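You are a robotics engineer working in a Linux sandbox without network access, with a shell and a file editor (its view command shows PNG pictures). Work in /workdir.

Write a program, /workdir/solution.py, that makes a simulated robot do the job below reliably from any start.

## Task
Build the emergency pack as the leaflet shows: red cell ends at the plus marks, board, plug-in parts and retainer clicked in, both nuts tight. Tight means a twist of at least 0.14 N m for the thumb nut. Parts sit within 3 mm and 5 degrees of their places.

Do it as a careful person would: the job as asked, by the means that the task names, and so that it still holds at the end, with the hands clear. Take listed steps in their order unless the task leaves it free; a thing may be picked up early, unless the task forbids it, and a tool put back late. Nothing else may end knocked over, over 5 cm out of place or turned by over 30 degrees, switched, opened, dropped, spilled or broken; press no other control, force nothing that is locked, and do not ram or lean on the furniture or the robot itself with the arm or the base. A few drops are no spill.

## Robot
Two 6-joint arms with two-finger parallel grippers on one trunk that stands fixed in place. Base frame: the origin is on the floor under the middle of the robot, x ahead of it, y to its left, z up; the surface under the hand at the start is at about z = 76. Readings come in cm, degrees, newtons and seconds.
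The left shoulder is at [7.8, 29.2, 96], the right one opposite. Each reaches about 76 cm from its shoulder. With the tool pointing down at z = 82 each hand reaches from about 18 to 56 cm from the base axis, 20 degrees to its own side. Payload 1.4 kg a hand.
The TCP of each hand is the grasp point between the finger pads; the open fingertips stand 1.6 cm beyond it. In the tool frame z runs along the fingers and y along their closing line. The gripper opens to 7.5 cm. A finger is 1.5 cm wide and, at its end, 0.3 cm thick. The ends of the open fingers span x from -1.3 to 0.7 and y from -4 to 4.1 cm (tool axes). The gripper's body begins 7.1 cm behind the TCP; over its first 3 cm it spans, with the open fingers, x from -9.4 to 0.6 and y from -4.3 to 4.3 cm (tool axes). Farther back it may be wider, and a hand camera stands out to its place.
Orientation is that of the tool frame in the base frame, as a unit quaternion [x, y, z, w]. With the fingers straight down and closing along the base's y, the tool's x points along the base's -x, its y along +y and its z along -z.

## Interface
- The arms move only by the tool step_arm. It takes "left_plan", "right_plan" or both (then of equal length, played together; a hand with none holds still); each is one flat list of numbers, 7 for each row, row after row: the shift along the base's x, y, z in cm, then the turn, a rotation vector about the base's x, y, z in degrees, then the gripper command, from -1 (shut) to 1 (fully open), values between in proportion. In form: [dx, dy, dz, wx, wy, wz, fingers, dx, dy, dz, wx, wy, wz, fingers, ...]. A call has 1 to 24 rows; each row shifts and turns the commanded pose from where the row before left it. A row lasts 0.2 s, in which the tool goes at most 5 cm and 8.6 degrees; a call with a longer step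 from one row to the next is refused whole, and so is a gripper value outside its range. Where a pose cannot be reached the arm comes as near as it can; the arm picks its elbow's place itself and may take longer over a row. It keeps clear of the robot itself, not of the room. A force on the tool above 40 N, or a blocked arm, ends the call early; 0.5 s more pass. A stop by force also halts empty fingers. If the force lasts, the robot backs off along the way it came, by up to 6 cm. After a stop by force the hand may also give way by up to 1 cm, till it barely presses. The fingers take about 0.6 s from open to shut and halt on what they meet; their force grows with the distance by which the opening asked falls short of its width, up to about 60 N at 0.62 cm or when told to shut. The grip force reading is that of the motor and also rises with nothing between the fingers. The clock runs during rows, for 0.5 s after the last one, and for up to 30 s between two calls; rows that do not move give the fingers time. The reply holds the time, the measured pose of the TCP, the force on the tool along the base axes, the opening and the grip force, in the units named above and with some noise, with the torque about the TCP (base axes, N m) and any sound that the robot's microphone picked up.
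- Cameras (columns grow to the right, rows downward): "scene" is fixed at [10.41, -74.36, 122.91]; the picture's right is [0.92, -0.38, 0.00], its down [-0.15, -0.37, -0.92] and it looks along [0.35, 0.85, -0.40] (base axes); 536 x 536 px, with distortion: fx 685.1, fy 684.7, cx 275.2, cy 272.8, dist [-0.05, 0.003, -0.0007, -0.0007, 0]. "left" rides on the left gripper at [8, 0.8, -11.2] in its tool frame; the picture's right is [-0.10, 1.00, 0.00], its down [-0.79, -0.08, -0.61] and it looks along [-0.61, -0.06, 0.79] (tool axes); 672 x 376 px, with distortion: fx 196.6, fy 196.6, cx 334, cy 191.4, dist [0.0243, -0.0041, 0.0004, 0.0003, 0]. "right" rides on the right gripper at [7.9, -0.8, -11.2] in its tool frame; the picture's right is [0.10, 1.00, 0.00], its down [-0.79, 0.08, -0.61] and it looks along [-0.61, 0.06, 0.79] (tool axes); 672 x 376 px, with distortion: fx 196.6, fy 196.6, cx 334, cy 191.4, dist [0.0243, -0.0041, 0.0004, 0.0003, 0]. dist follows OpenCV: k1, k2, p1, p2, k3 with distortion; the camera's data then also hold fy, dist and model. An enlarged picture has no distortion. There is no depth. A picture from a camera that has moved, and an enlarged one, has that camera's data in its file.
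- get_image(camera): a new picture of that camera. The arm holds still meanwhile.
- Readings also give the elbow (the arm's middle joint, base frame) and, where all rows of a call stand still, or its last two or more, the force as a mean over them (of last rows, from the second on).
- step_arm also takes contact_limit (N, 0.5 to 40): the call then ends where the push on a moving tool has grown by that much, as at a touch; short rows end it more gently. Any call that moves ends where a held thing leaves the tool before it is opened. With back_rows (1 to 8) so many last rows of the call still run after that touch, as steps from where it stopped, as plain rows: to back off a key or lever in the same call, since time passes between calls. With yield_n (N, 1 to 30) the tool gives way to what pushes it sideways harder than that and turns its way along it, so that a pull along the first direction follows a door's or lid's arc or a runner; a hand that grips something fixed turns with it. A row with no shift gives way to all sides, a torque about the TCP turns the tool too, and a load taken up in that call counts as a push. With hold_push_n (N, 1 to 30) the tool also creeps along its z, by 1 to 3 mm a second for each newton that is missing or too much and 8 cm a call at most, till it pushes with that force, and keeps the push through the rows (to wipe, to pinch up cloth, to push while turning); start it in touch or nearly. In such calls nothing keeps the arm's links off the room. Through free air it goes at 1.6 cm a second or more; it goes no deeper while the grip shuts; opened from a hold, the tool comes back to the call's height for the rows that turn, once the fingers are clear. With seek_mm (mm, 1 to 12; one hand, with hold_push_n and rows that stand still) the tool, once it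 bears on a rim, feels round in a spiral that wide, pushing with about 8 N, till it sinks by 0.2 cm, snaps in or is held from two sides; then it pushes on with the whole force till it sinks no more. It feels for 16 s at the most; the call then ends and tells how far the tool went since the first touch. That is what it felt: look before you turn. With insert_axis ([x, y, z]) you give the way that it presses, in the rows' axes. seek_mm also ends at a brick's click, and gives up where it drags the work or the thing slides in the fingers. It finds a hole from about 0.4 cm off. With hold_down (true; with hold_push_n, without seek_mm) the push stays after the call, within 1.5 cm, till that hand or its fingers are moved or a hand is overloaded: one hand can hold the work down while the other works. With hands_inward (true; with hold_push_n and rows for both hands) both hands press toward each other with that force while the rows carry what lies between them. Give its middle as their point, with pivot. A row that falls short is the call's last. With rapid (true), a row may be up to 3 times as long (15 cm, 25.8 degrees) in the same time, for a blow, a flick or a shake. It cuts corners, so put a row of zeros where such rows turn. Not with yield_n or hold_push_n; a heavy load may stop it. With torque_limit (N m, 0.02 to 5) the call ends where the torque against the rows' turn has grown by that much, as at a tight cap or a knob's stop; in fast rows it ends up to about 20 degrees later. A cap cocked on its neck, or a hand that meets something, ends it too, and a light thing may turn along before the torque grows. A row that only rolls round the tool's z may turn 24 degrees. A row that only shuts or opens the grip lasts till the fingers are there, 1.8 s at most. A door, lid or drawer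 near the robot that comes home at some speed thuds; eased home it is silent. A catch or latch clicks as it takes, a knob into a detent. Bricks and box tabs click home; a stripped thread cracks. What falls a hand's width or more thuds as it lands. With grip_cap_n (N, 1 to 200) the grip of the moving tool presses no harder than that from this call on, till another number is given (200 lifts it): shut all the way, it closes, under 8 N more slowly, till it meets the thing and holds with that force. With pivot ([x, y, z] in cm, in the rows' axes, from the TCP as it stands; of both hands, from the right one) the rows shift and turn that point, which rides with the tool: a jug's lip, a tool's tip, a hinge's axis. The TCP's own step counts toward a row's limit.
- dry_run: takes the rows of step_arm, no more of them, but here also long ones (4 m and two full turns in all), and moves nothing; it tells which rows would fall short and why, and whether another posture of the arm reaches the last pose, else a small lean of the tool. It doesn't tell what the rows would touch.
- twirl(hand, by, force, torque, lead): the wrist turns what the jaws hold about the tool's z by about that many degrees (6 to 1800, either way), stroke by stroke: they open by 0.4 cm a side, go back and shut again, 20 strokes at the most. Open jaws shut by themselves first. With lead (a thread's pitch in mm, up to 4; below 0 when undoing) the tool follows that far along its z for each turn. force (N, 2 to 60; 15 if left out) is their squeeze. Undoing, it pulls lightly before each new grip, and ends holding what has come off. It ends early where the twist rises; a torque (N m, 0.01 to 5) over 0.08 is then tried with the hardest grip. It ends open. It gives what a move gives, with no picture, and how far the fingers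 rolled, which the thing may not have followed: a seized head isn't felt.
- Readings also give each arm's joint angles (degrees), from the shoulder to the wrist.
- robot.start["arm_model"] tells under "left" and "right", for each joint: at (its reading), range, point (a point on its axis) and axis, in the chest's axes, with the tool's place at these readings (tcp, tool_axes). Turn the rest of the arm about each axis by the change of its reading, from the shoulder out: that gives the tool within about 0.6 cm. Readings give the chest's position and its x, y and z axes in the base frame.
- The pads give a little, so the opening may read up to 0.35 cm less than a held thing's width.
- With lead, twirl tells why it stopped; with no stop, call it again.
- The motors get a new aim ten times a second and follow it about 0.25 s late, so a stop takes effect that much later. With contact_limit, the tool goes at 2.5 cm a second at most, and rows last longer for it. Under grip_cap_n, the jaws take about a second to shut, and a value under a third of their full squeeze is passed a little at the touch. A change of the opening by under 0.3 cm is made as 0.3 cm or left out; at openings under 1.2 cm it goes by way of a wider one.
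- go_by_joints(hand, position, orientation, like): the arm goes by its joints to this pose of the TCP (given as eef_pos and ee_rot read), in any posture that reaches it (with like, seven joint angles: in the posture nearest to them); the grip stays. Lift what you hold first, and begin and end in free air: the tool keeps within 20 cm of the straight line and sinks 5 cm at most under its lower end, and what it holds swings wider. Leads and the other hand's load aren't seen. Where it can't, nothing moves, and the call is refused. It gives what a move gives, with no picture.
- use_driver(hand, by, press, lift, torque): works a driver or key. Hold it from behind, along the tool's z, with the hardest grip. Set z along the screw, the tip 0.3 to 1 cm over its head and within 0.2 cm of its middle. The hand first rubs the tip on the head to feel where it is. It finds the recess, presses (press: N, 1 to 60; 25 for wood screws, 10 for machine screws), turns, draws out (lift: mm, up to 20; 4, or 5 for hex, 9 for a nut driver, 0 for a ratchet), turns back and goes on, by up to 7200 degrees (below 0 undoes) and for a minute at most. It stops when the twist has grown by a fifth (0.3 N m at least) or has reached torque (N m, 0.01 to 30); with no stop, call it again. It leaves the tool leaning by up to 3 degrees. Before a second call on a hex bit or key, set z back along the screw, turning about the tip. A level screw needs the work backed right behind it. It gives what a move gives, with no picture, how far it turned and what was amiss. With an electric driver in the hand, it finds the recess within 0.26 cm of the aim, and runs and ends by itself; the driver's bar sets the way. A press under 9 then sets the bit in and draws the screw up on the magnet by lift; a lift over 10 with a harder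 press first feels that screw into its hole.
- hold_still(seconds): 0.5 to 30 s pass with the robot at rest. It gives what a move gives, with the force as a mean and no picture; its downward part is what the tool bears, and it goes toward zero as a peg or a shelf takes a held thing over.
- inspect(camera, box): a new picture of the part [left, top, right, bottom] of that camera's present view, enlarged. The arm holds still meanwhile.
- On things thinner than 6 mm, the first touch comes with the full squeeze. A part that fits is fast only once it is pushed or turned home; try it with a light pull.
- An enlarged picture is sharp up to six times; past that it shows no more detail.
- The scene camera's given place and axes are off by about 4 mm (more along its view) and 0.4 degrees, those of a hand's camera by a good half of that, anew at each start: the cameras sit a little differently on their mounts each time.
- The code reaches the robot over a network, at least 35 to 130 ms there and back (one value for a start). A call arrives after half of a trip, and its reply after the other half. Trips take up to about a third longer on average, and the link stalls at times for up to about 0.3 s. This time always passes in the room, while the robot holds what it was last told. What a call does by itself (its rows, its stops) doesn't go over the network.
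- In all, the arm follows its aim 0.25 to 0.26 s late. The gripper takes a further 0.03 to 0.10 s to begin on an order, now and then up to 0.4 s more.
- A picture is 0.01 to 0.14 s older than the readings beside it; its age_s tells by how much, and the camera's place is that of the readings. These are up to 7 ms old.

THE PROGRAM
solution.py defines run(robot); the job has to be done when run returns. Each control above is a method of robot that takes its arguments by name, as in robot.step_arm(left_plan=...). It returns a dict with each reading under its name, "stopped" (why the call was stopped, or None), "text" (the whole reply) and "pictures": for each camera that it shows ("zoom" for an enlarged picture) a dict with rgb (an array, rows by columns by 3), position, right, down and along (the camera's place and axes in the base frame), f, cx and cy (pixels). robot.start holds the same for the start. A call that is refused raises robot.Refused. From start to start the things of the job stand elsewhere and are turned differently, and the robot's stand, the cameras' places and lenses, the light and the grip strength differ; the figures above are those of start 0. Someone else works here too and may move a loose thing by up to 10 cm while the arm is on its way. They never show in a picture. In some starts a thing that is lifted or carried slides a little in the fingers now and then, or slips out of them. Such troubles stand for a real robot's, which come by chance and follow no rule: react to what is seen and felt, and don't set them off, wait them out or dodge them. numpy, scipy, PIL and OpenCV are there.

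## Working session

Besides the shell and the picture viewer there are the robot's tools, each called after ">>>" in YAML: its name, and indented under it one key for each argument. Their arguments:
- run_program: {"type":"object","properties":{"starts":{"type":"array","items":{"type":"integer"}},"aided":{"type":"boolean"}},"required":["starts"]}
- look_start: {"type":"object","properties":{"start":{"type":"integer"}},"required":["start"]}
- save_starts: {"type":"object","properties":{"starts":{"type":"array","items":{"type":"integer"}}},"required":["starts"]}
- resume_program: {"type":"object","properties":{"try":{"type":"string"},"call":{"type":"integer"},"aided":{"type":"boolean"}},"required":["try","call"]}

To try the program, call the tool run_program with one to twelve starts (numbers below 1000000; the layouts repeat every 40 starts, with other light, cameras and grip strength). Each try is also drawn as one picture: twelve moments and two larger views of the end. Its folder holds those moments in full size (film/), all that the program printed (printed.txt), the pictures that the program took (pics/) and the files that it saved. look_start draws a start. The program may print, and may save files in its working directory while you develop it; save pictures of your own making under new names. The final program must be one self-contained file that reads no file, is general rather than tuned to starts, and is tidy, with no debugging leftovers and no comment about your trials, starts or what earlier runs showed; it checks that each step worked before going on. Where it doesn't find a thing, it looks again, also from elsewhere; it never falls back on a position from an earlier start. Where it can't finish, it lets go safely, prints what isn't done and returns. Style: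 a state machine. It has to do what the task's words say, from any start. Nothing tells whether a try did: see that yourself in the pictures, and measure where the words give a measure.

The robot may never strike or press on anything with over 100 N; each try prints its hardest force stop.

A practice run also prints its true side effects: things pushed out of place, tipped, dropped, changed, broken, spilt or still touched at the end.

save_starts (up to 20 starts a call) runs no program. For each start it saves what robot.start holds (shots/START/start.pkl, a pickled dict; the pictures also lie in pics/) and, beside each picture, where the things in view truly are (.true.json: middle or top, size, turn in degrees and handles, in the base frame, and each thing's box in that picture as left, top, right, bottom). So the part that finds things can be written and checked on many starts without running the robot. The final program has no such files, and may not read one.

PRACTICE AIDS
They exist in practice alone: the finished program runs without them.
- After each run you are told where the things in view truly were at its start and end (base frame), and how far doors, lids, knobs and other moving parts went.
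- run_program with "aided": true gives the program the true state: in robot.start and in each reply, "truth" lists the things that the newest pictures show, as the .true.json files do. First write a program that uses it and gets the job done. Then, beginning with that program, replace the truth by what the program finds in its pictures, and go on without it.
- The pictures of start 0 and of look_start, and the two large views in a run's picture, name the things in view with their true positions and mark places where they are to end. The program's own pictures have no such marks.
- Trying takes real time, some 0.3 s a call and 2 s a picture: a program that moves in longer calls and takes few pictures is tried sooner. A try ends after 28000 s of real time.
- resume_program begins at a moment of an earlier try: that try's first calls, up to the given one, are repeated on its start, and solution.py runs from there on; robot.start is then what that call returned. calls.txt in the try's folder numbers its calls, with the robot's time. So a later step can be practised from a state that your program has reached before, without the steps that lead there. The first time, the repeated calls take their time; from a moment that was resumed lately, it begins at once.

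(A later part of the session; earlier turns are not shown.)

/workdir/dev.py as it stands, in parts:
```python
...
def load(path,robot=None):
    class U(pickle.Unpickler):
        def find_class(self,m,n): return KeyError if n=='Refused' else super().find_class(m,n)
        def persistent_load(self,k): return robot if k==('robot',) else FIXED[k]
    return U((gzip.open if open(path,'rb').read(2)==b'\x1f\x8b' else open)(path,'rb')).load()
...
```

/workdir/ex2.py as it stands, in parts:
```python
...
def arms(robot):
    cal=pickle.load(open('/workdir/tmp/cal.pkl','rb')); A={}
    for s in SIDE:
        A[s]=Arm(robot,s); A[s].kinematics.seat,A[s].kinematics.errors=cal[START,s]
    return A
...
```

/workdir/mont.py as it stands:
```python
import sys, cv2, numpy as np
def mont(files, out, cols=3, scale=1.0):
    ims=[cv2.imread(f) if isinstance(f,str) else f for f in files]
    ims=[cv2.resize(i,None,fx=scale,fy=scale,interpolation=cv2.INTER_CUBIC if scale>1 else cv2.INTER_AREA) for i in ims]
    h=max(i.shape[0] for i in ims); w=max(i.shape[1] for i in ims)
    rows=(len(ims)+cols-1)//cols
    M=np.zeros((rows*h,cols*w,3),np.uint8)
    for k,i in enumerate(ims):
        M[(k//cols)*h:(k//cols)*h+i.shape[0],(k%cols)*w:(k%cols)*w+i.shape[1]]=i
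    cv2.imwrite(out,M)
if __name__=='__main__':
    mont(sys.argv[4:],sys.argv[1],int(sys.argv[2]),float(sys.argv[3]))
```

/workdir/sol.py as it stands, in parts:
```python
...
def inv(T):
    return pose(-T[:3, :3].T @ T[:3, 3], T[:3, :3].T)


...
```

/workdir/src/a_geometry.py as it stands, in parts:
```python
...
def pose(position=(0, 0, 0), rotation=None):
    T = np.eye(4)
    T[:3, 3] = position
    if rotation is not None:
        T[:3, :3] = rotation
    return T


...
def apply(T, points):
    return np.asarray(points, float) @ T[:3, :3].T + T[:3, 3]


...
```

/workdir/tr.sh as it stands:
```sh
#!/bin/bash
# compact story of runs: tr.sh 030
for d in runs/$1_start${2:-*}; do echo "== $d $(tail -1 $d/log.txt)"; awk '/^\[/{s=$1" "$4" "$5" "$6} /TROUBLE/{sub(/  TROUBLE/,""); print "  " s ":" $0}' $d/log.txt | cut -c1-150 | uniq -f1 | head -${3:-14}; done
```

```bash
cd /workdir; ./tr.sh 031 '*' 16; python3 st.py 031 x
```

```text
== runs/031_start1 END calls 2502 t=2835 cpu=319 real=4183
  [383] CARRY selector : there is no way to take the selector on
  [386] CHOOSE selector : there is no way to go on with the selector
  [467] SET_DOWN selector : the selector has slid in the hand
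  [1018] CARRY cell 1: the left arm was stopped in row 3 (left hand): the held thing left the tool; the commanded pose is now the measured one
  [1032] CHOOSE cell 1: there is no way to go on with the cell 1
  [1329] PICK cover : the left arm was stopped in row 8 (left hand): the arm was blocked (arm near the robot's body); the commanded pose is now the me
  [1569] SCREW nut 1: the nut 1 is not on its stud
  [2186] INSERT nut 1: the nut 1 does not go in
  [2339] CHOOSE nut 1: there is no way to go on with the nut 2
== runs/031_start42 END calls 1968 t=2349 cpu=271 real=3846
  [1625] THREAD nut 2: the case is not where it was
  [1759] INSERT nut 2: the nut 2 does not go in
== runs/031_start46 END calls 4202 t=5061 cpu=808 real=5811
  [1249] CARRY retainer : the left arm was stopped in row 5 (left hand): the held thing left the tool; the commanded pose is now the measured one
  [1786] CHOOSE retainer : there is no way to go on with the retainer
  [4188] LOCATE retainer : a pose lies out of reach
== runs/031_start48 END calls 1675 t=1977 cpu=218 real=3022
== runs/031_start5 END calls 2357 t=2608 cpu=262 real=3836
  [935] PICK cell 1: the right arm was stopped in row 1 (right hand): the held thing left the tool; the commanded pose is now the measured one
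  [1251] CARRY cover : the left arm was stopped in row 1 (left hand): the held thing left the tool; the commanded pose is now the measured one
  [1549] STEADY nut 2: no hand can hold the pack down
  [2314] CHOOSE nut 2: there is no way to go on with the nut 2
== runs/031_start50 END calls 2128 t=2097 cpu=261 real=3372
  [360] PICK board : the board is not where it was
  [421] CARRY board : the right arm was stopped in row 6 (right hand): the held thing left the tool; the commanded pose is now the measured one
  [943] CARRY button : the left arm was stopped in row 12 (left hand): the held thing left the tool; the commanded pose is now the measured one
  [1023] CARRY cell 1: the right arm was stopped in row 6 (right hand): the held thing left the tool; the commanded pose is now the measured one
  [2120] SCREW nut 1: the nut 1 does not get tight
== runs/031_start51 END calls 1927 t=2109 cpu=356 real=3200
  [324] PICK selector : the selector is not where it was
  [388] PICK selector : the fingers meet something beside the selector
  [539] CARRY fuse : the left arm was stopped in row 11 (left hand): the held thing left the tool; the commanded pose is now the measured one
  [1089] CHECK cell 2: the case is not where it was
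  [1467] CHOOSE cell 2: there is no way to go on with the case
  [1812] CHOOSE cell 2: there is no way to go on with the cell 3
  [1812] LOCATE cell 3: the right arm was stopped in row 5 (right hand): the held thing left the tool; the commanded pose is now the measured one
  [1891] CHOOSE cell 3: there is no way to go on with the cell 3
== runs/031_start9 END calls 1711 t=2100 cpu=241 real=3104
  [347] CARRY case : the left arm was stopped in row 6 (left hand): the held thing left the tool; the commanded pose is now the measured one
  [910] CARRY button : there is no way to take the button on
  [913] CHOOSE button : there is no way to go on with the button
  [1207] PICK cell 3: the right arm was stopped in row 4 (right hand): the held thing left the tool; the commanded pose is now the measured one
031_start1 picks boa1 sel4 fus3 mai2 lam3 but3 cel1:3 cel2:2 cel3:2 ret2 cov2 nut1:3 nut2:2 | re-inserts {'nut 1': 9}
031_start5 picks cas1 boa2 sel3 fus3 mai3 lam3 but2 cel1:3 cel2:1 cel3:1 ret3 cov2 nut1:1 nut2:1 | re-inserts {}
031_start9 picks cov2 cas2 boa2 sel3 fus2 mai3 lam2 but4 cel1:2 cel2:1 cel3:2 ret2 nut1:1 nut2:2 | re-inserts {}
031_start42 picks cov3 cas1 boa2 sel3 fus2 mai2 lam2 but3 cel1:1 cel2:2 cel3:2 ret2 nut1:1 nut2:2 | re-inserts {'nut 2': 12}
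031_start46 picks cas1 boa1 sel3 fus3 mai3 lam9 but2 cel1:1 cel2:1 cel3:1 ret1 | re-inserts {}
031_start48 picks cov3 cas1 boa2 sel3 fus3 mai2 lam3 but3 cel1:2 cel2:1 cel3:2 ret2 nut1:1 nut2:1 | re-inserts {'nut 2': 3}
031_start50 picks cov2 cas1 boa3 sel3 fus3 mai2 lam3 but2 cel1:2 cel2:1 cel3:2 ret3 nut1:1 | re-inserts {}
031_start51 picks boa1 sel6 fus4 mai3 lam3 but2 cel1:1 cel2:1 | re-inserts {}
```

```bash
cd /workdir && awk '/^\[10[3-9][0-9]\]/{f=1} f' runs/031_start51/log.txt | cut -c1-200 | head -48; ls runs/031_start51/dbg | sed -n '1,400p' | grep jpg | tr '\n' ' ' | cut -c1-50
```

```text
[1043] t=1160 cpu=162 CHECK cell 1
    127 case s0.82 n833 sw-0.001 moved [ 0.14  0.15 -0.  ] [-0.1 -0.1  0.5]
    128 seat_cell 1 s0.89 n127 sw0.024 moved [-0.06  0.04 -0.04] [0.4 0.1 0.1]
   truth in case cell 1 [-10.36   0.03   1.2 ] want [-10.3    0.01   1.11] yaw 0.0 tilt 11 case [37.1, 6.7, 78.5] -77.0
[1045] t=1162 cpu=163 CHOOSE cell 1
[1045] t=1162 cpu=164 PICK cell 2
  pick right cell 2 [ 32.08 -29.28  77.01] width 1.43 lean/y (3, -17) q [ -6.  15. 138.  28.  93. 101.]
    129 cell 2 s0.86 n165 sw-0.002 moved [-0.07 -0.04 -0.01] [-0.4 -1.2 -0.2]
   descend 1.36:1 0.78:0 0.33:0 -0.03:1
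    130 held_cell 2 s0.85 n107 sw0.002 moved [ 0.01 -0.03  0.02] [-0.1  1.   0.2]
      held err [-1.15 -0.64 -0.01] (true yaw 163.0 tilt 7)
   #1062 step_arm {'grip_cap_n': 15.0} F [-0.7, -0.2, -0.3] g 18.0 M 0.02 o 1.32 z 81.55 |  | 
   -> True opening 1.32
[1062] t=1181 cpu=165 CARRY cell 2
  hover right [34.49 13.5  78.57] lean/y (11, 102) q [56. 69. 39. 63. 98. 43.]
[1065] t=1187 cpu=165 INSERT cell 2
   #1066 step_arm {'grip_cap_n': 200.0} F [0.6, -0.5, 0.3] g 53.1 M -0.03 o 1.27 z 82.74 |  | 
    131 held_cell 2 s0.84 n75 sw-0.022 moved [-0.02 -0.    0.  ] [ 0.  -1.5  0.1]
      held err [-0.56 -0.42 -0.19] (true yaw -77.0 tilt 1)
    132 case s0.80 n833 sw-0.002 moved [ 0.13  0.14 -0.07] [ 0.   0.  -0.1]
    133 held_cell 2 s0.82 n82 sw-0.016 moved [ 0.01 -0.   -0.  ] [-0.   0.1  0.2]
      held err [-0.46 -0.21 -0.28] (true yaw -77.0 tilt 1)
    134 case s0.79 n882 sw-0.003 moved [ 0.13  0.11 -0.01] [-0.1  0.1 -0. ]
   descend 0.81:1 0.59:1 0.44:1 0.13:0 0.21:1 0.10:0 -0.12:1
   entered 0.03
[1089] t=1213 cpu=167 CHECK cell 2
    135 case s0.18 n1037 sw-0.000 moved [0.01 0.01 0.  ] [ 0.1  0.1 -0.3]
  TROUBLE the case is not where it was
[1091] t=1214 cpu=168 RECOVER cell 2
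[1094] t=1218 cpu=168 CHOOSE cell 2
[1094] t=1218 cpu=168 LOCATE cell 2
  examine [36.51  6.43 78.39] ['case']
    view 136 case 0.04 s0.04 a-0.68 d0 | case 0.04 s0.04 a-0.47 d37 | case 0.04 s0.04 a-0.82 d170 | case 0.03 s0.03 a-0.23 d32
   #1110 step_arm {} F [-4.9, -2.4, 0.8] g 48.1 M 0.04 o 1.3 z 91.11 |  | heard: thud, thud, thud, thud
[1116] t=1250 cpu=173 LOCATE cell 2
   dry: row 3 (row 3: joint 4 at its end (1 is at the shoulder); short by 2.2 cm and 5.0 degrees; no clear posture reaches the last pose from here; it does wi
   dry: row 5, 6, 7 (row 5: joint 4 at its end (1 is at the shoulder); short by 0.8 cm and 2.0 degrees; no clear posture reaches the last pose from here; it d
   dry: row 7 (row 7: joint 4 at its end (1 is at the shoulder); short by 1.1 cm and 7.0 degrees; no clear posture reaches the last pose from here; it does wi
  examine [36.51  6.43 78.39] ['case']
    view 137 case 0.04 s0.04 a-0.81 d0 | case 0.04 s0.04 a-0.64 d171 | case 0.04 s0.04 a-0.47 d38 | case 0.03 s0.03 a-0.24 d155
  examine [19.74  6.25 76.  ] ['case']
    view 138 case 0.46 s0.46 a0.20 d0 | case 0.34 s0.34 a0.20 d180 | case 0.31 s0.31 a0.19 d4 | case 0.25 s0.25 a0.14 d173
    view 139 case 0.38 s0.31 a0.41 d0 | case 0.29 s0.24 a0.41 d180 | case 0.24 s0.17 a0.43 d3
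  examine [20.24  9.25 76.  ] ['case']
    view 140 case 0.49 s0.49 a0.68 d0 | case 0.45 s0.45 a0.68 d180 | case 0.29 s0.29 a0.41 d174 | case 0.26 s0.26 a0.38 d4
    view 141 case 0.46 s0.48 a0.61 d0 | case 0.45 s0.41 a0.57 d180
[1223] t=1353 cpu=191 LOCATE cell 2
  examine [36.51  6.43 78.39] ['case']
001_board.jpg 002_board.jpg 003_block.jpg 004_bloc
```

```bash
cd /workdir && D=runs/031_start51/dbg; python3 mont.py tmp/m.png 2 0.9 $D/128_*.jpg $D/134_*.jpg $D/135_*.jpg $D/136_*.jpg; awk '/^\[99[0-9]\]/{f=1} f' runs/031_start51/log.txt | cut -c1-200 | head -28; grep -n "^1089\|^1088\|^1087\|^1086\|^1085\|^1084\|^1083" runs/031_start51/calls.txt | cut -c1-200
```

```text
[999] t=1117 cpu=157 CHECK button
    119 board s0.81 n641 sw0.001 moved [-0.02  0.01  0.02] [-0.4  0.   0.2]
    120 seat_button s0.91 n143 sw0.017 moved [ 0.01 -0.03  0.06] [ 0.2  0.1 -0. ]
   truth in case button [6.36 0.08 2.6 ] want [ 6.4 -0.   2.6] yaw 90.0 tilt 0 case [37.0, 6.6, 78.5] -78.0
[1001] t=1118 cpu=158 CHOOSE button
[1001] t=1118 cpu=159 PICK cell 1
  pick right cell 1 [ 50.61 -18.19  76.72] width 1.43 lean/y (20, 88) q [16. 44. 91. 26. 96. 16.]
    121 cell 1 s0.83 n166 sw-0.009 moved [-0.14 -0.08 -0.1 ] [-0.   0.5  1.3]
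   descend 1.28:1 0.70:1 0.19:1 0.01:1
    122 held_cell 1 s0.77 n115 sw0.003 moved [ 0.01 -0.04 -0.01] [-0.  -0.5  0.3]
      held err [-1.14 -0.92 -0.08] (true yaw -90.0 tilt 1)
   #1018 step_arm {'grip_cap_n': 15.0} F [0.4, 0.8, 0.7] g 18.0 M 0.02 o 1.32 z 81.41 |  | 
   -> True opening 1.32
[1018] t=1136 cpu=160 CARRY cell 1
  hover right [33.79 16.13 78.6 ] lean/y (20, 102) q [ 60.  67.  45.  55. 105.  47.]
[1021] t=1142 cpu=160 INSERT cell 1
   #1022 step_arm {'grip_cap_n': 200.0} F [1.8, 2.8, -0.4] g 52.9 M 0.0 o 1.27 z 82.98 |  | 
    123 held_cell 1 s0.79 n75 sw-0.015 moved [-0.02  0.   -0.01] [ 0.   1.2 -0.2]
      held err [-0.83 -0.54 -0.08] (true yaw -78.0 tilt 1)
    124 case s0.83 n685 sw-0.001 moved [-0.01  0.02 -0.04] [-0.1  0.1  0.1]
    125 held_cell 1 s0.71 n88 sw-0.017 moved [0.01 0.   0.01] [ 0.1 -1.6  0.3]
      held err [-0.77 -0.61 -0.14] (true yaw -78.0 tilt 1)
    126 case s0.84 n649 sw-0.000 moved [-0.03 -0.05 -0.03] [-0.   0.1 -0. ]
   descend 0.68:-1 0.67:-1 0.57:0 0.37:-0 0.08:0 0.11:-1 0.18:-1 0.11:0 -0.14:2
   entered 0.01
[1043] t=1160 cpu=162 CHECK cell 1
    127 case s0.82 n833 sw-0.001 moved [ 0.14  0.15 -0.  ] [-0.1 -0.1  0.5]
    128 seat_cell 1 s0.89 n127 sw0.024 moved [-0.06  0.04 -0.04] [0.4 0.1 0.1]
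1083:1083 1202.7 s step_arm
1084:1084 1203.4 s step_arm
1085:1085 1204.2 s step_arm
1086:1086 1205.0 s step_arm
1087:1087 1205.7 s step_arm
1088:1088 1211.3 s step_arm
1089:1089 1212.6 s step_arm
```

View /workdir/tmp/m.png

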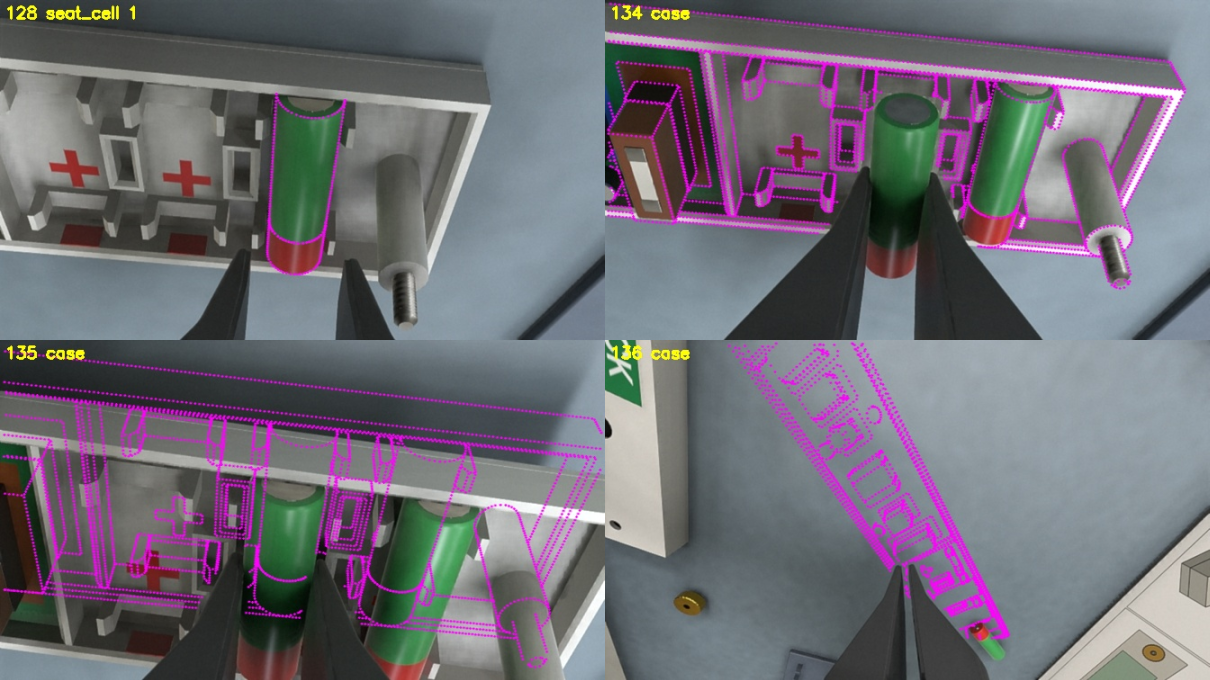

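```bash
cd /workdir && sed -n '1039,1044p;1086,1097p' runs/031_start51/calls.txt | cut -c1-100 | tr '\n' ';'; ls runs/031_start51; cat > tmp/k.py <<'E'
from dev import *
for f in ('1043_CHECK','1089_CHECK','1091_RECOVER','1094_CHOOSE'):
    job=load(f'runs/031_start51/st/{f}.pkl')[0]; a=job.worker.arms[1] if job.worker.arms[1].side=='right' else job.worker.arms[0]
    print(f,a.side,a.opening,a.grip,a.force,a.pose[:3,3], apply(inv(job.bench.case.pose if job.bench.case.pose is not None else np.eye(4)),apply(a.pose,[0,0,1.6])))
E
./py tmp/k.py; grep -n "socket\|CELL_XS\|CELL_BAY" src/c_models.py; sed -n '/def case_shape/,/return/p' src/c_models.py; grep -n "FINGER = " -A12 src/*.py | head -30
```

```text
1039 1156.7 s step_arm;1040 1157.4 s step_arm;1041 1158.2 s step_arm;1042 1159.2 s step_arm;1043 1160.5 s step_arm;1044 1161.7 s hold_still;1086 1205.0 s step_arm;1087 1205.7 s step_arm;1088 1211.3 s step_arm;1089 1212.6 s step_arm;1090 1213.8 s hold_still;1091 1213.9 s inspect;1092 1215.8 s hold_still;1093 1216.8 s hold_still;1094 1218.4 s step_arm;1095 1218.8 s dry_run;1096 1223.5 s step_arm;1097 1225.1 s step_arm;calls.txt
dbg
film
film.png
log.txt
pics
printed.txt
solution.py
st
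1043_CHECK right 1.98 1.97 [-1.7 -2.1 -0.2] [33.67 16.23 81.14] [-10.48   0.19   3.7 ]
1089_CHECK right 1.4 1.97 [-0.2  0.5 -3.3] [34.5  13.4  81.03] [-7.23 -0.24  3.54]
1091_RECOVER right 1.4 1.97 [-0.1   0.13 -3.2 ] [34.5  13.41 81.03] [34.77 13.46 79.46]
1094_CHOOSE right 1.4 1.97 [ 4.   5.2 -2.8] [33.86 12.6  85.13] [34.13 12.66 83.56]
7:CELL_BAY_X, CELL_PITCH, CELL_RADIUS = -7.5, 2.8, 0.715
9:CELL_XS = [CELL_BAY_X + k * CELL_PITCH for k in (-1, 0, 1)]
43:        shape.frame(CELL_BAY_X + k * CELL_PITCH / 2, 0, 0.31, 0.71, 0.116, 0.2, 0.8, 0.2, 0.095, 0.11)
44:    for x in CELL_XS:
def case_shape():
    shape = Shape().frame(0, 0, 13.79, 2.69, 0.21, 0, 1.3, 0.2, 0.095, 0.11)
    shape.box(-14, 14, -2.9, 2.9, 0, 0.2, edges=False)
    for k in (-1, 1):
        add_stud(shape.cylinder(k * POST_X, 0, 0.55, 0.2, POST_TOP), k * POST_X, POST_TOP, STUD_TOP)
        section = [(7.04, 0.2), (7.35, 0.2), (7.35, 1.19), (7.2, 1.19), (7.04, 0.99)]
        shape.prism(*[[[BOARD_X + k * u, y, z] for u, z in section] for y in (-2.6, 2.6)])
        shape.box(BOARD_X - 7.04, BOARD_X + 7.04, *sorted((k * 1.9, k * 2.6)), 0.2, BOARD_Z)
        shape.frame(CELL_BAY_X + k * CELL_PITCH / 2, 0, 0.31, 0.71, 0.116, 0.2, 0.8, 0.2, 0.095, 0.11)
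    for x in CELL_XS:
        add_clips(shape, x, 0.2, 0.4)
        arm = np.array([[0.14, 0.14, 0], [0.59, 0.14, 0], [0.59, -0.14, 0]])
        shape.outline(np.vstack([arm @ rz(90 * k) for k in range(4)]) + [x, 0.82, 0.2])
    return shape
src/c_models.py:115:FINGER = np.array([[1.6, -0.45, 0.62, 0.0, 0.28], [0.3, -1.62, 0.62, 0.0, 0.52],
src/c_models.py-116-                   [-1.16, -3.0, 0.63, 0.1, 0.76], [-4.5, -6.3, 0.63, 0.16, 2.16]])
src/c_models.py-117-
src/c_models.py-118-
src/c_models.py-119-def fingers_shape(opening):
src/c_models.py-120-    shape = Shape()
src/c_models.py-121-    for k in (-1, 1):
src/c_models.py-122-        sections = [rectangle(back, front, *sorted((k * (opening / 2 + inner), k * (opening / 2 + outer))), z)
src/c_models.py-123-                    for z, back, front, inner, outer in FINGER]
src/c_models.py-124-        for i in range(3):
src/c_models.py-125-            shape.prism(sections[i], sections[i + 1], foot=i == 0, head=False)
src/c_models.py-126-    shape.edges = [edge[:4] + (True, 0.0) for edge in shape.edges]
src/c_models.py-127-    return shape
```

```bash
cd /workdir && awk '/STEADY nut 1/{f=1} f' runs/031_start50/log.txt | grep -v "^ *[0-9]* case s\|^\[.*SCREW" | cut -c1-170 | head -70; sed -n '/def add_clips/,/^$/p' src/c_models.py
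```

```text
[1392] t=1634 cpu=201 STEADY nut 1
   push 0.83:0 0.67:0 0.44:0 0.42:-1 0.18:-1 0.06:-1 0.04:0 -0.00:4 -0.03:7 -0.06:10 -0.11:15
[1408] t=1649 cpu=202 INSERT nut 1
   #1409 step_arm {'grip_cap_n': 200.0} F [0.6, -0.4, 0.1] g 57.5 M 0.01 o 2.05 z 85.57 |  | 
    173 held_nut 1 s0.77 n74 sw-0.003 moved [-0.    0.   -0.02] [ 0.1 -0.7  0. ]
      held err [-0.54 -0.05 -0.02] (true yaw 128.0 tilt 2)
    175 stud [12.81 -0.02  3.9 ]
    176 held_nut 1 s0.78 n83 sw-0.004 moved [-0. -0.  0.] [0.1 0.1 0. ]
      held err [-0.55 -0.09 -0.02] (true yaw 127.0 tilt 2)
   descend 1.44:1 1.29:1 1.23:1 1.04:1 0.85:1 0.77:1 0.59:-1 0.54:3 0.49:8 0.53:2
   entered 0.23
[1429] t=1667 cpu=204 THREAD nut 1
   dry: row 7, 8, 9, 10, 11, 12, 13, 14, 15, 16, 17, 18, 19, 20, 21, 22, 23, 24 (row 7: the arm would meet the other arm; short by 0.0 cm and 4.0 degrees; ano
   dry: row 7, 8, 9, 10, 11, 12, 13, 14, 15, 16, 17, 18, 19, 20, 21 (row 7: the arm would meet the other arm; short by 0.0 cm and 4.0 degrees; another posture
   dry: row 7, 8, 9, 10, 11, 12, 13, 14, 15, 16, 17, 18 (row 7: the arm would meet the other arm; short by 0.0 cm and 4.0 degrees; another posture of the arm 
   dry: row 7, 8, 9, 10, 11, 12, 13, 14, 15 (row 7: the arm would meet the other arm; short by 0.0 cm and 4.0 degrees; another posture of the arm reaches the 
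   dry: row 7, 8, 9, 10, 11, 12 (row 7: the arm would meet the other arm; short by 0.0 cm and 4.0 degrees; another posture of the arm reaches the last pose)
   dry: row 7, 8, 9 (row 7: the arm would meet the other arm; short by 0.0 cm and 4.0 degrees; no clear posture reaches the last pose from here; it does with 
  caught True
   dry: row 7, 8, 9, 10, 11, 12, 13, 14, 15, 16, 17, 18, 19, 20, 21, 22, 23, 24 (row 7: the arm would meet the other arm; short by 0.1 cm and 7.0 degrees; ano
   dry: row 7, 8, 9, 10, 11, 12, 13, 14, 15, 16, 17, 18, 19, 20, 21 (row 7: the arm would meet the other arm; short by 0.1 cm and 7.0 degrees; another posture
   dry: row 7, 8, 9, 10, 11, 12, 13, 14, 15, 16, 17, 18 (row 7: the arm would meet the other arm; short by 0.1 cm and 7.0 degrees; another posture of the arm 
   dry: row 7, 8, 9, 10, 11, 12, 13, 14, 15 (row 7: the arm would meet the other arm; short by 0.1 cm and 7.0 degrees; another posture of the arm reaches the 
   dry: row 7, 8, 9, 10, 11, 12 (row 7: the arm would meet the other arm; short by 0.1 cm and 7.0 degrees; another posture of the arm reaches the last pose)
   dry: row 7, 8, 9 (row 7: the arm would meet the other arm; short by 0.1 cm and 7.0 degrees; no clear posture reaches the last pose from here; it does with 
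  stroke [0.04] base 0.04 False true z 81.1 yaw 41.0
   dry: row 7, 8, 9, 10, 11, 12, 13, 14, 15, 16, 17, 18, 19, 20, 21, 22, 23, 24 (row 7: the arm would meet the other arm; short by 0.1 cm and 5.0 degrees; ano
   dry: row 7, 8, 9, 10, 11, 12, 13, 14, 15, 16, 17, 18, 19, 20, 21 (row 7: the arm would meet the other arm; short by 0.1 cm and 5.0 degrees; another posture
   dry: row 7, 8, 9, 10, 11, 12, 13, 14, 15, 16, 17, 18 (row 7: the arm would meet the other arm; short by 0.1 cm and 5.0 degrees; another posture of the arm 
   dry: row 7, 8, 9, 10, 11, 12, 13, 14, 15 (row 7: the arm would meet the other arm; short by 0.1 cm and 5.0 degrees; another posture of the arm reaches the 
   dry: row 7, 8, 9, 10, 11, 12 (row 7: the arm would meet the other arm; short by 0.1 cm and 5.0 degrees; another posture of the arm reaches the last pose)
   dry: row 7, 8, 9 (row 7: the arm would meet the other arm; short by 0.1 cm and 5.0 degrees; no clear posture reaches the last pose from here; it does with 
  stroke [0.06] base 0.05 False true z 81.1 yaw -3.0
   dry: row 7, 8, 9, 10, 11, 12, 13, 14, 15, 16, 17, 18, 19, 20, 21, 22, 23, 24 (row 7: the arm would meet the other arm; short by 0.0 cm and 5.0 degrees; ano
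   dry: row 7, 8, 9, 10, 11, 12, 13, 14, 15, 16, 17, 18, 19, 20, 21 (row 7: the arm would meet the other arm; short by 0.0 cm and 5.0 degrees; another posture
   dry: row 7, 8, 9, 10, 11, 12, 13, 14, 15, 16, 17, 18 (row 7: the arm would meet the other arm; short by 0.0 cm and 5.0 degrees; another posture of the arm 
   dry: row 7, 8, 9, 10, 11, 12, 13, 14, 15 (row 7: the arm would meet the other arm; short by 0.0 cm and 5.0 degrees; another posture of the arm reaches the 
   dry: row 7, 8, 9, 10, 11, 12 (row 7: the arm would meet the other arm; short by 0.0 cm and 5.0 degrees; another posture of the arm reaches the last pose)
   dry: row 7, 8, 9 (row 7: the arm would meet the other arm; short by 0.0 cm and 5.0 degrees; no clear posture reaches the last pose from here; it does with 
  stroke [0.03] base 0.04 False true z 81.1 yaw -48.0
   dry: row 8, 9, 10, 11, 12, 13, 14, 15, 16, 17, 18, 19, 20, 21, 22, 23, 24 (row 8: the arm would meet the other arm; short by 0.1 cm and 8.0 degrees; anothe
   dry: row 8, 9, 10, 11, 12, 13, 14, 15, 16, 17, 18, 19, 20, 21 (row 8: the arm would meet the other arm; short by 0.1 cm and 8.0 degrees; another posture of
   dry: row 8, 9, 10, 11, 12, 13, 14, 15, 16, 17, 18 (row 8: the arm would meet the other arm; short by 0.1 cm and 8.0 degrees; another posture of the arm rea
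   dry: row 8, 9, 10, 11, 12, 13, 14, 15 (row 8: the arm would meet the other arm; short by 0.1 cm and 8.0 degrees; another posture of the arm reaches the las
   dry: row 8, 9, 10, 11, 12 (row 8: the arm would meet the other arm; short by 0.1 cm and 8.0 degrees; another posture of the arm reaches the last pose)
   dry: row 8, 9 (row 8: the arm would meet the other arm; short by 0.1 cm and 8.0 degrees; no clear posture reaches the last pose from here; it does with the
  stroke [0.06] base 0.05 False true z 81.1 yaw -93.0
   dry: row 8, 9, 10, 11, 12, 13, 14, 15, 16, 17, 18, 19, 20, 21, 22, 23, 24 (row 8: the arm would meet the other arm; short by 0.1 cm and 8.0 degrees; anothe
   dry: row 8, 9, 10, 11, 12, 13, 14, 15, 16, 17, 18, 19, 20, 21 (row 8: the arm would meet the other arm; short by 0.1 cm and 8.0 degrees; another posture of
   dry: row 8, 9, 10, 11, 12, 13, 14, 15, 16, 17, 18 (row 8: the arm would meet the other arm; short by 0.1 cm and 8.0 degrees; another posture of the arm rea
   dry: row 8, 9, 10, 11, 12, 13, 14, 15 (row 8: the arm would meet the other arm; short by 0.1 cm and 8.0 degrees; another posture of the arm reaches the las
   dry: row 8, 9, 10, 11, 12 (row 8: the arm would meet the other arm; short by 0.1 cm and 8.0 degrees; another posture of the arm reaches the last pose)
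   dry: row 8, 9 (row 8: the arm would meet the other arm; short by 0.1 cm and 8.0 degrees; no clear posture reaches the last pose from here; it does with the
  stroke [0.02] base 0.04 False true z 81.1 yaw -137.0
   dry: row 8, 9, 10, 11, 12, 13, 14, 15, 16, 17, 18, 19, 20, 21, 22, 23, 24 (row 8: the arm would meet the other arm; short by 0.1 cm and 8.0 degrees; anothe
   dry: row 8, 9, 10, 11, 12, 13, 14, 15, 16, 17, 18, 19, 20, 21 (row 8: the arm would meet the other arm; short by 0.1 cm and 8.0 degrees; another posture of
   dry: row 8, 9, 10, 11, 12, 13, 14, 15, 16, 17, 18 (row 8: the arm would meet the other arm; short by 0.1 cm and 8.0 degrees; another posture of the arm rea
   dry: row 8, 9, 10, 11, 12, 13, 14, 15 (row 8: the arm would meet the other arm; short by 0.1 cm and 8.0 degrees; another posture of the arm reaches the las
   dry: row 8, 9, 10, 11, 12 (row 8: the arm would meet the other arm; short by 0.1 cm and 8.0 degrees; another posture of the arm reaches the last pose)
   dry: row 8, 9 (row 8: the arm would meet the other arm; short by 0.1 cm and 8.0 degrees; no clear posture reaches the last pose from here; it does with the
  stroke [0.06] base 0.05 False true z 81.1 yaw 178.0
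   dry: row 8, 9, 10, 11, 12, 13, 14, 15, 16, 17, 18, 19, 20, 21, 22, 23, 24 (row 8: the arm would meet the other arm; short by 0.1 cm and 8.0 degrees; anothe
   dry: row 8, 9, 10, 11, 12, 13, 14, 15, 16, 17, 18, 19, 20, 21 (row 8: the arm would meet the other arm; short by 0.1 cm and 8.0 degrees; another posture of
   dry: row 8, 9, 10, 11, 12, 13, 14, 15, 16, 17, 18 (row 8: the arm would meet the other arm; short by 0.1 cm and 8.0 degrees; another posture of the arm rea
   dry: row 8, 9, 10, 11, 12, 13, 14, 15 (row 8: the arm would meet the other arm; short by 0.1 cm and 8.0 degrees; another posture of the arm reaches the las
   dry: row 8, 9, 10, 11, 12 (row 8: the arm would meet the other arm; short by 0.1 cm and 8.0 degrees; another posture of the arm reaches the last pose)
   dry: row 8, 9 (row 8: the arm would meet the other arm; short by 0.1 cm and 8.0 degrees; no clear posture reaches the last pose from here; it does with the
  stroke [0.] base 0.04 False true z 81.0 yaw 134.0
   dry: row 8, 9, 10, 11, 12, 13, 14, 15, 16, 17, 18, 19, 20, 21, 22, 23, 24 (row 8: the arm would meet the other arm; short by 0.1 cm and 8.0 degrees; anothe
   dry: row 8, 9, 10, 11, 12, 13, 14, 15, 16, 17, 18, 19, 20, 21 (row 8: the arm would meet the other arm; short by 0.1 cm and 8.0 degrees; another posture of
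def add_clips(shape, x, floor, saddle):
    for y in (-1.75, 1.75):
        shape.block(x, y, 0.75, 0.254, floor, saddle)
        section = [(0.75, floor), (1.06, floor), (1.06, saddle + 0.9), (0.907, saddle + 0.9), (0.75, saddle + 0.68)]
        for k in (-1, 1):
            shape.prism(*[[[x + k * u, v, z] for u, z in section] for v in (y - 0.254, y + 0.254)])
```

```bash
cd /workdir && cat > lg.sh <<'E'
#!/bin/bash
# lg.sh run from to [width]: the log between two call numbers, compact
awk -v a=$2 -v b=$3 '/^\[/{n=substr($1,2)+0} n>=a&&n<=b' runs/$1/log.txt | grep -v "grip_cap_n\|held err" | sed -E 's/ cpu=[0-9]+//; s/ sw-?[0-9.]+//; s/dry: row [0-9, ]+\(/dry: (/; s/ +/ /g' | cut -c1-${4:-130} | uniq -w 30
E
chmod +x lg.sh; ./lg.sh 031_start5 1530 1570 | head -40; echo ...;  ./lg.sh 031_start5 1570 1700 | grep -v "view " | head -20
```

```text
[1544] t=1841 CARRY nut 2
 hover left [46.13 16.69 81.81] lean/y (0, -172) q [ 13. 37. 93. 50. 90. 111.]
[1549] t=1855 STEADY nut 2
 194 case s0.84 n146 moved [0. 0.02 0.02] [ 0. -0.3 0. ]
 #1554 step_arm {} F [3.1, 1.2, -1.2] g 0.0 M 0.0 o 0.27 z 84.68 | | right hand out of reach, approached as far as the arm can: ro
 #1555 step_arm {} F [2.2, 1.3, -0.3] g 0.0 M -0.03 o 0.27 z 84.69 | | right hand out of reach, approached as far as the arm can: 
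 #1556 step_arm {} F [0.8, 2.0, -0.6] g 0.1 M 0.01 o 0.27 z 84.69 | | right hand out of reach, approached as far as the arm can: r
 #1557 step_arm {} F [2.5, 1.2, 0.3] g 0.0 M 0.01 o 0.27 z 84.69 | | right hand out of reach, approached as far as the arm can: ro
 #1558 step_arm {} F [1.8, 0.8, -0.5] g 0.0 M -0.02 o 0.27 z 84.69 | | right hand out of reach, approached as far as the arm can: 
 push 2.92:-0 2.92:0 2.92:0 2.92:1 2.92:0 2.92:1 2.92:1 2.92:1 2.93:1 2.93:0 2.93:1 2.93:-0 2.93:1 2.93:0 2.93:-0 2.93:1 2.93:0 2.
 TROUBLE no hand can hold the pack down
...
[1608] t=1905 RECOVER nut 2
[1611] t=1909 CHOOSE nut 2
[1611] t=1909 CARRY nut 2
 hover left [46.13 16.71 81.81] lean/y (0, -172) q [ 13. 37. 93. 50. 90. 110.]
[1617] t=1917 STEADY nut 2
 195 case s0.90 n146 moved [ 0.1 -0.22 0.03] [ 0.2 0.2 -0.3]
 #1622 step_arm {} F [0.7, 0.1, 1.8] g 0.0 M 0.01 o 0.27 z 84.6 | | right hand out of reach, approached as far as the arm can: row
 #1623 step_arm {} F [0.0, 1.6, 0.6] g 0.1 M 0.0 o 0.27 z 84.6 | | right hand out of reach, approached as far as the arm can: row 
 #1624 step_arm {} F [0.7, 0.1, 1.8] g 0.0 M 0.0 o 0.27 z 84.6 | | right hand out of reach, approached as far as the arm can: row 
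 #1625 step_arm {} F [1.2, -0.2, -0.3] g 0.1 M 0.0 o 0.27 z 84.6 | | right hand out of reach, approached as far as the arm can: ro
 #1626 step_arm {} F [0.0, 0.0, 0.6] g 0.1 M 0.0 o 0.27 z 84.6 | | right hand out of reach, approached as far as the arm can: row 
 push 2.81:0 2.81:1 2.81:-0 2.81:0 2.81:-0 2.81:1 2.81:0 2.81:-0 2.80:-0 2.80:-2 2.80:-1 2.80:-0 2.80:-1 2.80:-0 2.80:0 2.80:-1 2.
 TROUBLE no hand can hold the pack down
[1676] t=1967 RECOVER nut 2
[1679] t=1971 CHOOSE nut 2
[1679] t=1971 CARRY nut 2
 hover left [46.28 16.47 81.81] lean/y (0, -173) q [ 13. 37. 93. 50. 90. 110.]
[1685] t=1980 STEADY nut 2
 196 case s0.88 n148 moved [-0.09 0.14 0.05] [ 0.3 -0.3 0.3]
 #1690 step_arm {} F [-0.1, -0.3, 0.6] g 0.1 M 0.0 o 0.27 z 84.78 | | right hand out of reach, approached as far as the arm can: r
```

```bash
cd /workdir && ./lg.sh 031_start42 1585 1700 | grep -v "view " | head -60
```

```text
[1592] t=1895 THREAD nut 2
 199 case s0.83 n180 moved [-0.28 0.11 -0.3 ] [0.3 0.5 0.5]
 200 case s0.81 n212 moved [ 0.06 0.05 -0. ] [-0.4 -0.2 -0.3]
 caught False
[1598] t=1904 CARRY nut 2
 hover right [ 45.15 -21.85 81.75] lean/y (1, -142) q [ 18. 32. 102. 45. 91. -110.]
[1602] t=1914 INSERT nut 2
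 201 held_nut 2 s0.81 n71 moved [-0. -0. -0.01] [ 0.1 -0.5 0. ]
 202 case s0.76 n135 moved [ 0.3 -0.2 0.39] [-1.8 2.4 -0. ]
 203 stud [-12.74 0.06 3.9 ]
 204 held_nut 2 s0.79 n80 moved [0. 0. 0.01] [-0. 0.4 -0. ]
 205 case s0.69 n229 moved [ 0.14 -0.1 0.27] [0.6 0.7 0.1]
 descend 1.56:1 1.33:1 1.23:2 1.07:0 0.91:0 0.72:0 0.57:2 0.42:2 0.39:3 0.34:6 0.39:1
 entered 0.09
[1625] t=1933 THREAD nut 2
 206 case s0.39 n133 moved [-0.3 0.38 -0.02] [-1.1 -5.4 -0.2]
 TROUBLE the case is not where it was
[1628] t=1939 RECOVER nut 2
[1632] t=1945 CHOOSE nut 2
[1632] t=1945 LOCATE nut 2
 examine [43.75 -9.58 79.21] ['case']
 found case [43.21 -9.25 78.48] up [-0. 0. 1.] yaw x/y 99 -171 err [-0.59 -0.15 -0.02] (true yaw 98.0 tilt 0)
[1643] t=1960 LOCATE nut 2
[1643] t=1960 CHOOSE nut 2
[1643] t=1960 CARRY nut 2
 hover right [ 45.19 -21.87 81.74] lean/y (2, -141) q [ 18. 32. 102. 45. 91. -111.]
[1649] t=1976 STEADY nut 2
 209 case s0.73 n252 moved [-0.02 -0.06 0.04] [-0. 0.3 -0.1]
 push 0.70:1 0.58:1 0.47:1 0.22:0 0.19:1 0.05:1 0.01:3 -0.01:7 -0.06:6 -0.08:9 -0.11:11 -0.15:14
[1670] t=1996 INSERT nut 2
 210 held_nut 2 s0.80 n71 moved [-0. 0. -0.01] [-0. -0.1 -0. ]
 211 case s0.56 n157 moved [ 0.06 -0.07 0.03] [-0. 0. 0.]
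 212 stud [-12.74 0.06 3.9 ]
 213 held_nut 2 s0.74 n83 moved [-0. 0. 0.01] [-0. 0.2 -0. ]
 214 case s0.70 n147 moved [ 0.06 -0.07 -0.02] [-0. -0.3 -0.1]
 descend 1.45:1 1.31:1 1.22:2 1.20:4 1.24:4 1.31:-1
 entered 1.01
[1688] t=2012 THREAD nut 2
 215 case s0.82 n200 moved [-0.03 -0.03 -0.04] [-0. 0.6 0.1]
 216 case s0.83 n200 moved [-0.02 0.09 0.11] [ 0. -0. -0.]
 caught False
[1694] t=2022 CARRY nut 2
 hover right [ 45.2 -21.87 81.75] lean/y (1, -141) q [ 18. 32. 102. 45. 91. -111.]
[1698] t=2031 INSERT nut 2
 217 held_nut 2 s0.81 n72 moved [ 0. -0. -0.02] [ 0.1 -0.4 0. ]
 218 case s0.68 n163 moved [ 0.19 -0.03 0.19] [ 0.3 -4.2 0.2]
 219 stud [-12.74 0.06 3.9 ]
 220 held_nut 2 s0.76 n79 moved [-0. 0. 0.02] [-0. 0.3 -0. ]
 221 case s0.80 n244 moved [-0.07 -0.03 -0.07] [ 0.3 1.4 -0. ]
 descend 1.55:-0 1.37:-1 1.22:-1 1.13:0 1.06:2 0.99:7 1.08:1
 entered 0.78
```

```bash
cd /workdir && ./lg.sh 031_start42 1545 1591 | head -24; grep -m1 "#1554" runs/031_start5/log.txt | cut -c90-420; D=runs/031_start42/dbg; python3 mont.py tmp/m.png 3 0.7 $D/196_*.jpg $D/199_*.jpg $D/200_*.jpg $D/202_*.jpg $D/205_*.jpg $D/206_*.jpg $D/211_*.jpg $D/214_*.jpg $D/218_*.jpg
```

```text
[1563] t=1859 THREAD nut 2
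 192 case s0.82 n183 moved [-0.28 0.07 -0.32] [0.4 0.4 0.6]
 193 case s0.82 n209 moved [0.06 0.07 0.05] [-0.4 -0.3 -0.4]
 caught False
[1569] t=1869 CARRY nut 2
 hover right [ 45.15 -21.85 81.75] lean/y (1, -142) q [ 18. 32. 102. 45. 91. -110.]
[1573] t=1878 INSERT nut 2
 194 held_nut 2 s0.82 n71 moved [-0. -0. -0.01] [ 0.1 -0.3 0. ]
 195 case s0.67 n154 moved [ 0.23 -0.13 0.38] [-0.3 -0.5 0.1]
 196 stud [-12.67 -0.04 3.9 ]
 197 held_nut 2 s0.75 n80 moved [0. 0. 0.01] [-0.2 0.4 -0. ]
 198 case s0.65 n154 moved [-0.02 -0.07 -0.09] [ 0.3 0.4 -0.2]
 descend 1.51:0 1.37:1 1.23:0 1.18:1 1.02:1 0.88:4 0.85:7 0.92:2
 entered 0.62
 reach, approached as far as the arm can: row 1 (row 1: the arm would meet the other arm; short by 1.1 cm and 0.0 degrees)
```

View /workdir/tmp/m.png

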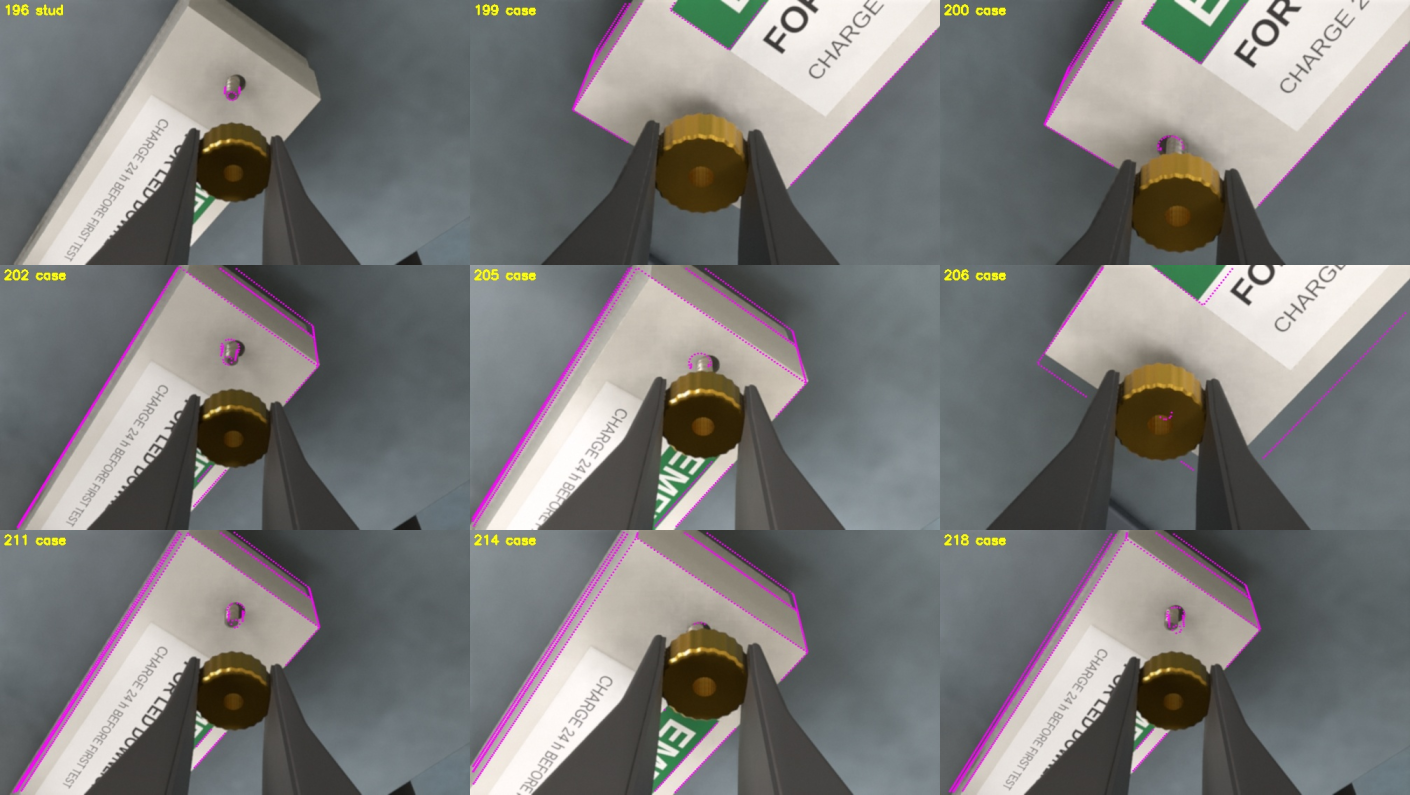

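```bash
cd /workdir && ./lg.sh 031_start1 1500 1600 | grep -v "view " | head -44; for s in 1 48 9 5; do echo $s; grep -h "entered\|caught" runs/031_start$s/log.txt | awk '/entered/{e=$2} /caught/{printf "%s:%s ", e, $2}'; echo; done; grep -n "STUD\b\|def add_stud" -A6 src/c_models.py | head -40; grep -n "def nut_shape" -A10 src/c_models.py
```

```text
[1505] t=1728 SCREW nut 1
 #1506 step_arm {} F [2.4, 0.6, 0.4] g 0.1 M 0.03 o 3.72 z 82.22 | | stops so far: 1
 #1508 step_arm {} F [1.0, 1.3, -0.4] g 0.0 M -0.03 o 3.72 z 82.77 | | stops so far: 1
 186 case s0.65 n192 moved [ 0.05 -0. 0.03] [ 0.1 -0.1 0.2]
 #1510 step_arm {} F [-1.8, -1.6, 0.3] g 51.0 M 0.01 o 2.01 z 82.79 | | stops so far: 1
 #1512 step_arm {} F [-4.6, -4.1, -0.2] g 50.8 M 0.08 o 2.01 z 82.78 | | stops so far: 1
 #1513 step_arm {} F [2.6, 2.0, 1.2] g 51.0 M 0.03 o 2.01 z 82.65 | | stops so far: 1
 #1514 step_arm {} F [1.4, 0.2, 1.6] g 51.2 M 0.03 o 2.01 z 82.42 | | stops so far: 1
 #1515 step_arm {} F [1.9, 1.1, -0.2] g 0.1 M 0.04 o 3.72 z 82.2 | | stops so far: 1
 stroke [0.08 0.03 0.03] base 0.04 False true z 80.8 yaw -9.0
[1515] t=1744 SCREW nut 1
 #1516 step_arm {} F [1.1, 1.4, -1.3] g 0.0 M 0.04 o 3.72 z 82.2 | | stops so far: 1
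 #1518 step_arm {} F [2.2, 1.9, -0.7] g 0.1 M -0.04 o 3.72 z 82.84 | | stops so far: 1
 187 case s0.67 n212 moved [-0. 0.06 0.04] [ 0.2 -0. 0.1]
 #1520 step_arm {} F [0.9, -2.4, 0.6] g 0.0 M -0.02 o 3.72 z 82.72 | | stops so far: 1
 #1521 step_arm {} F [0.9, -1.0, -0.4] g 51.0 M -0.01 o 2.01 z 82.74 | | stops so far: 1
 #1523 step_arm {} F [-0.8, -0.8, 0.3] g 51.0 M 0.05 o 2.01 z 82.79 | | stops so far: 1
 #1524 step_arm {} F [2.0, 1.7, 2.1] g 51.5 M 0.06 o 2.01 z 82.6 | | stops so far: 1
 #1525 step_arm {} F [4.1, 2.4, 0.7] g 51.2 M 0.06 o 2.01 z 82.37 | | stops so far: 1
 #1526 step_arm {} F [0.4, 0.9, 0.8] g 0.0 M -0.03 o 3.72 z 82.39 | | stops so far: 1
 stroke [0.05 0.06 0.06] base 0.05 False true z 80.8 yaw 170.0
[1526] t=1760 SCREW nut 1
 #1527 step_arm {} F [-0.3, 0.5, 0.9] g 0.0 M -0.01 o 3.72 z 82.37 | | stops so far: 1
 #1529 step_arm {} F [1.8, 2.0, 0.0] g 0.1 M 0.01 o 3.72 z 82.6 | | stops so far: 1
 188 case s0.67 n231 moved [-0.04 -0. 0.01] [-0. 0.1 0.1]
 #1531 step_arm {} F [-2.1, -1.9, 0.2] g 51.3 M 0.02 o 2.01 z 82.59 | | stops so far: 1
 #1533 step_arm {} F [4.3, 1.5, 0.0] g 50.9 M 0.04 o 2.01 z 82.69 | | stops so far: 1
 #1534 step_arm {} F [4.6, 3.6, -0.1] g 51.0 M 0.04 o 2.01 z 82.56 | | stops so far: 1
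 #1535 step_arm {} F [2.4, 1.2, -0.7] g 50.6 M 0.04 o 2.01 z 82.29 | | stops so far: 1
 #1536 step_arm {} F [0.3, 0.2, -0.1] g 0.1 M 0.03 o 3.72 z 82.33 | | stops so far: 1
 stroke [0.04 0.04 0.04] base 0.04 False true z 80.8 yaw -10.0
[1536] t=1776 SCREW nut 1
 #1537 step_arm {} F [0.4, 0.1, -0.6] g 0.1 M 0.03 o 3.72 z 82.34 | | stops so far: 1
 #1539 step_arm {} F [1.6, 1.2, -0.9] g 0.2 M 0.02 o 3.72 z 82.77 | | stops so far: 1
 189 case s0.68 n195 moved [ 0.08 -0.03 0.01] [-0.1 -0. 0.2]
 #1541 step_arm {} F [1.2, 0.4, 1.2] g 0.2 M -0.02 o 3.72 z 82.72 | | stops so far: 1
 #1542 step_arm {} F [-1.8, -2.8, -0.5] g 51.0 M 0.0 o 2.01 z 82.73 | | stops so far: 1
 #1544 step_arm {} F [0.9, -0.5, 1.3] g 50.6 M 0.06 o 2.01 z 82.78 | | stops so far: 1
 #1545 step_arm {} F [-5.7, -3.7, 1.5] g 51.2 M 0.02 o 2.01 z 82.63 | | stops so far: 1
 #1546 step_arm {} F [0.7, 0.9, 0.1] g 51.1 M 0.05 o 2.01 z 82.41 | | stops so far: 1
 #1547 step_arm {} F [2.2, 0.9, 0.4] g 0.0 M 0.03 o 3.72 z 82.38 | | stops so far: 1
 stroke [0.06 0.02 0.05] base 0.05 False true z 80.7 yaw 171.0
[1547] t=1793 SCREW nut 1
 #1548 step_arm {} F [2.0, 0.5, -0.2] g 0.0 M 0.01 o 3.72 z 82.38 | | stops so far: 1
1
0.31:True 1.16:False 1.23:False 1.22:False 1.26:False 1.21:False 1.22:False 1.27:True 0.51:True 
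48
0.35:True 0.55:False 0.55:False 0.49:True 
9
0.29:True 0.52:True 
5
0.40:True 
30:def add_stud(shape, x, foot, tip):
31-    shape.cylinder(x, 0, 0.25, foot, tip - 0.15, head=False, foot=False)
32-    return shape.prism(circle(x, 0, 0.25, tip - 0.15), circle(x, 0, 0.15, tip), True, foot=False)
33-
34-
35-def case_shape():
36-    shape = Shape().frame(0, 0, 13.79, 2.69, 0.21, 0, 1.3, 0.2, 0.095, 0.11)
--
131:STUD = add_stud(Shape(), 0, 0.3, STUD_TOP - COVER_TOP)
132-SHAPES = {"case": case_shape(), "board": board_shape(), "retainer": retainer_shape(), "cover": cover_shape(),
133-          "nut": nut_shape(), "cell": cell_shape(), "rest": rest_shape(), "block": block_shape(),
134-          **{name: plug_shape(name) for name in PLUGS}}
85:def nut_shape():
86-    shape = Shape().cylinder(0, 0, 0.7, 0, 0.36, edges=False).cylinder(0, 0, 1.08, 0.36, 1.3)
87-    shape.round_from = 0.0
88-    return shape.outline(circle(0, 0, 0.26, 1.3, 12))
89-
90-
91-def cell_shape():
92-    """A cell lies along its y, with the red end and its nub at +y."""
93-    along_z = Shape().cylinder(0, 0, CELL_RADIUS, -2.5, 1.19).cylinder(0, 0, CELL_RADIUS, 1.19, 2.38)
94-    along_z.cylinder(0, 0, 0.25, 2.38, 2.52, edges=False)
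95-    return Shape().add(along_z, pose(rotation=rx(-90)))
```

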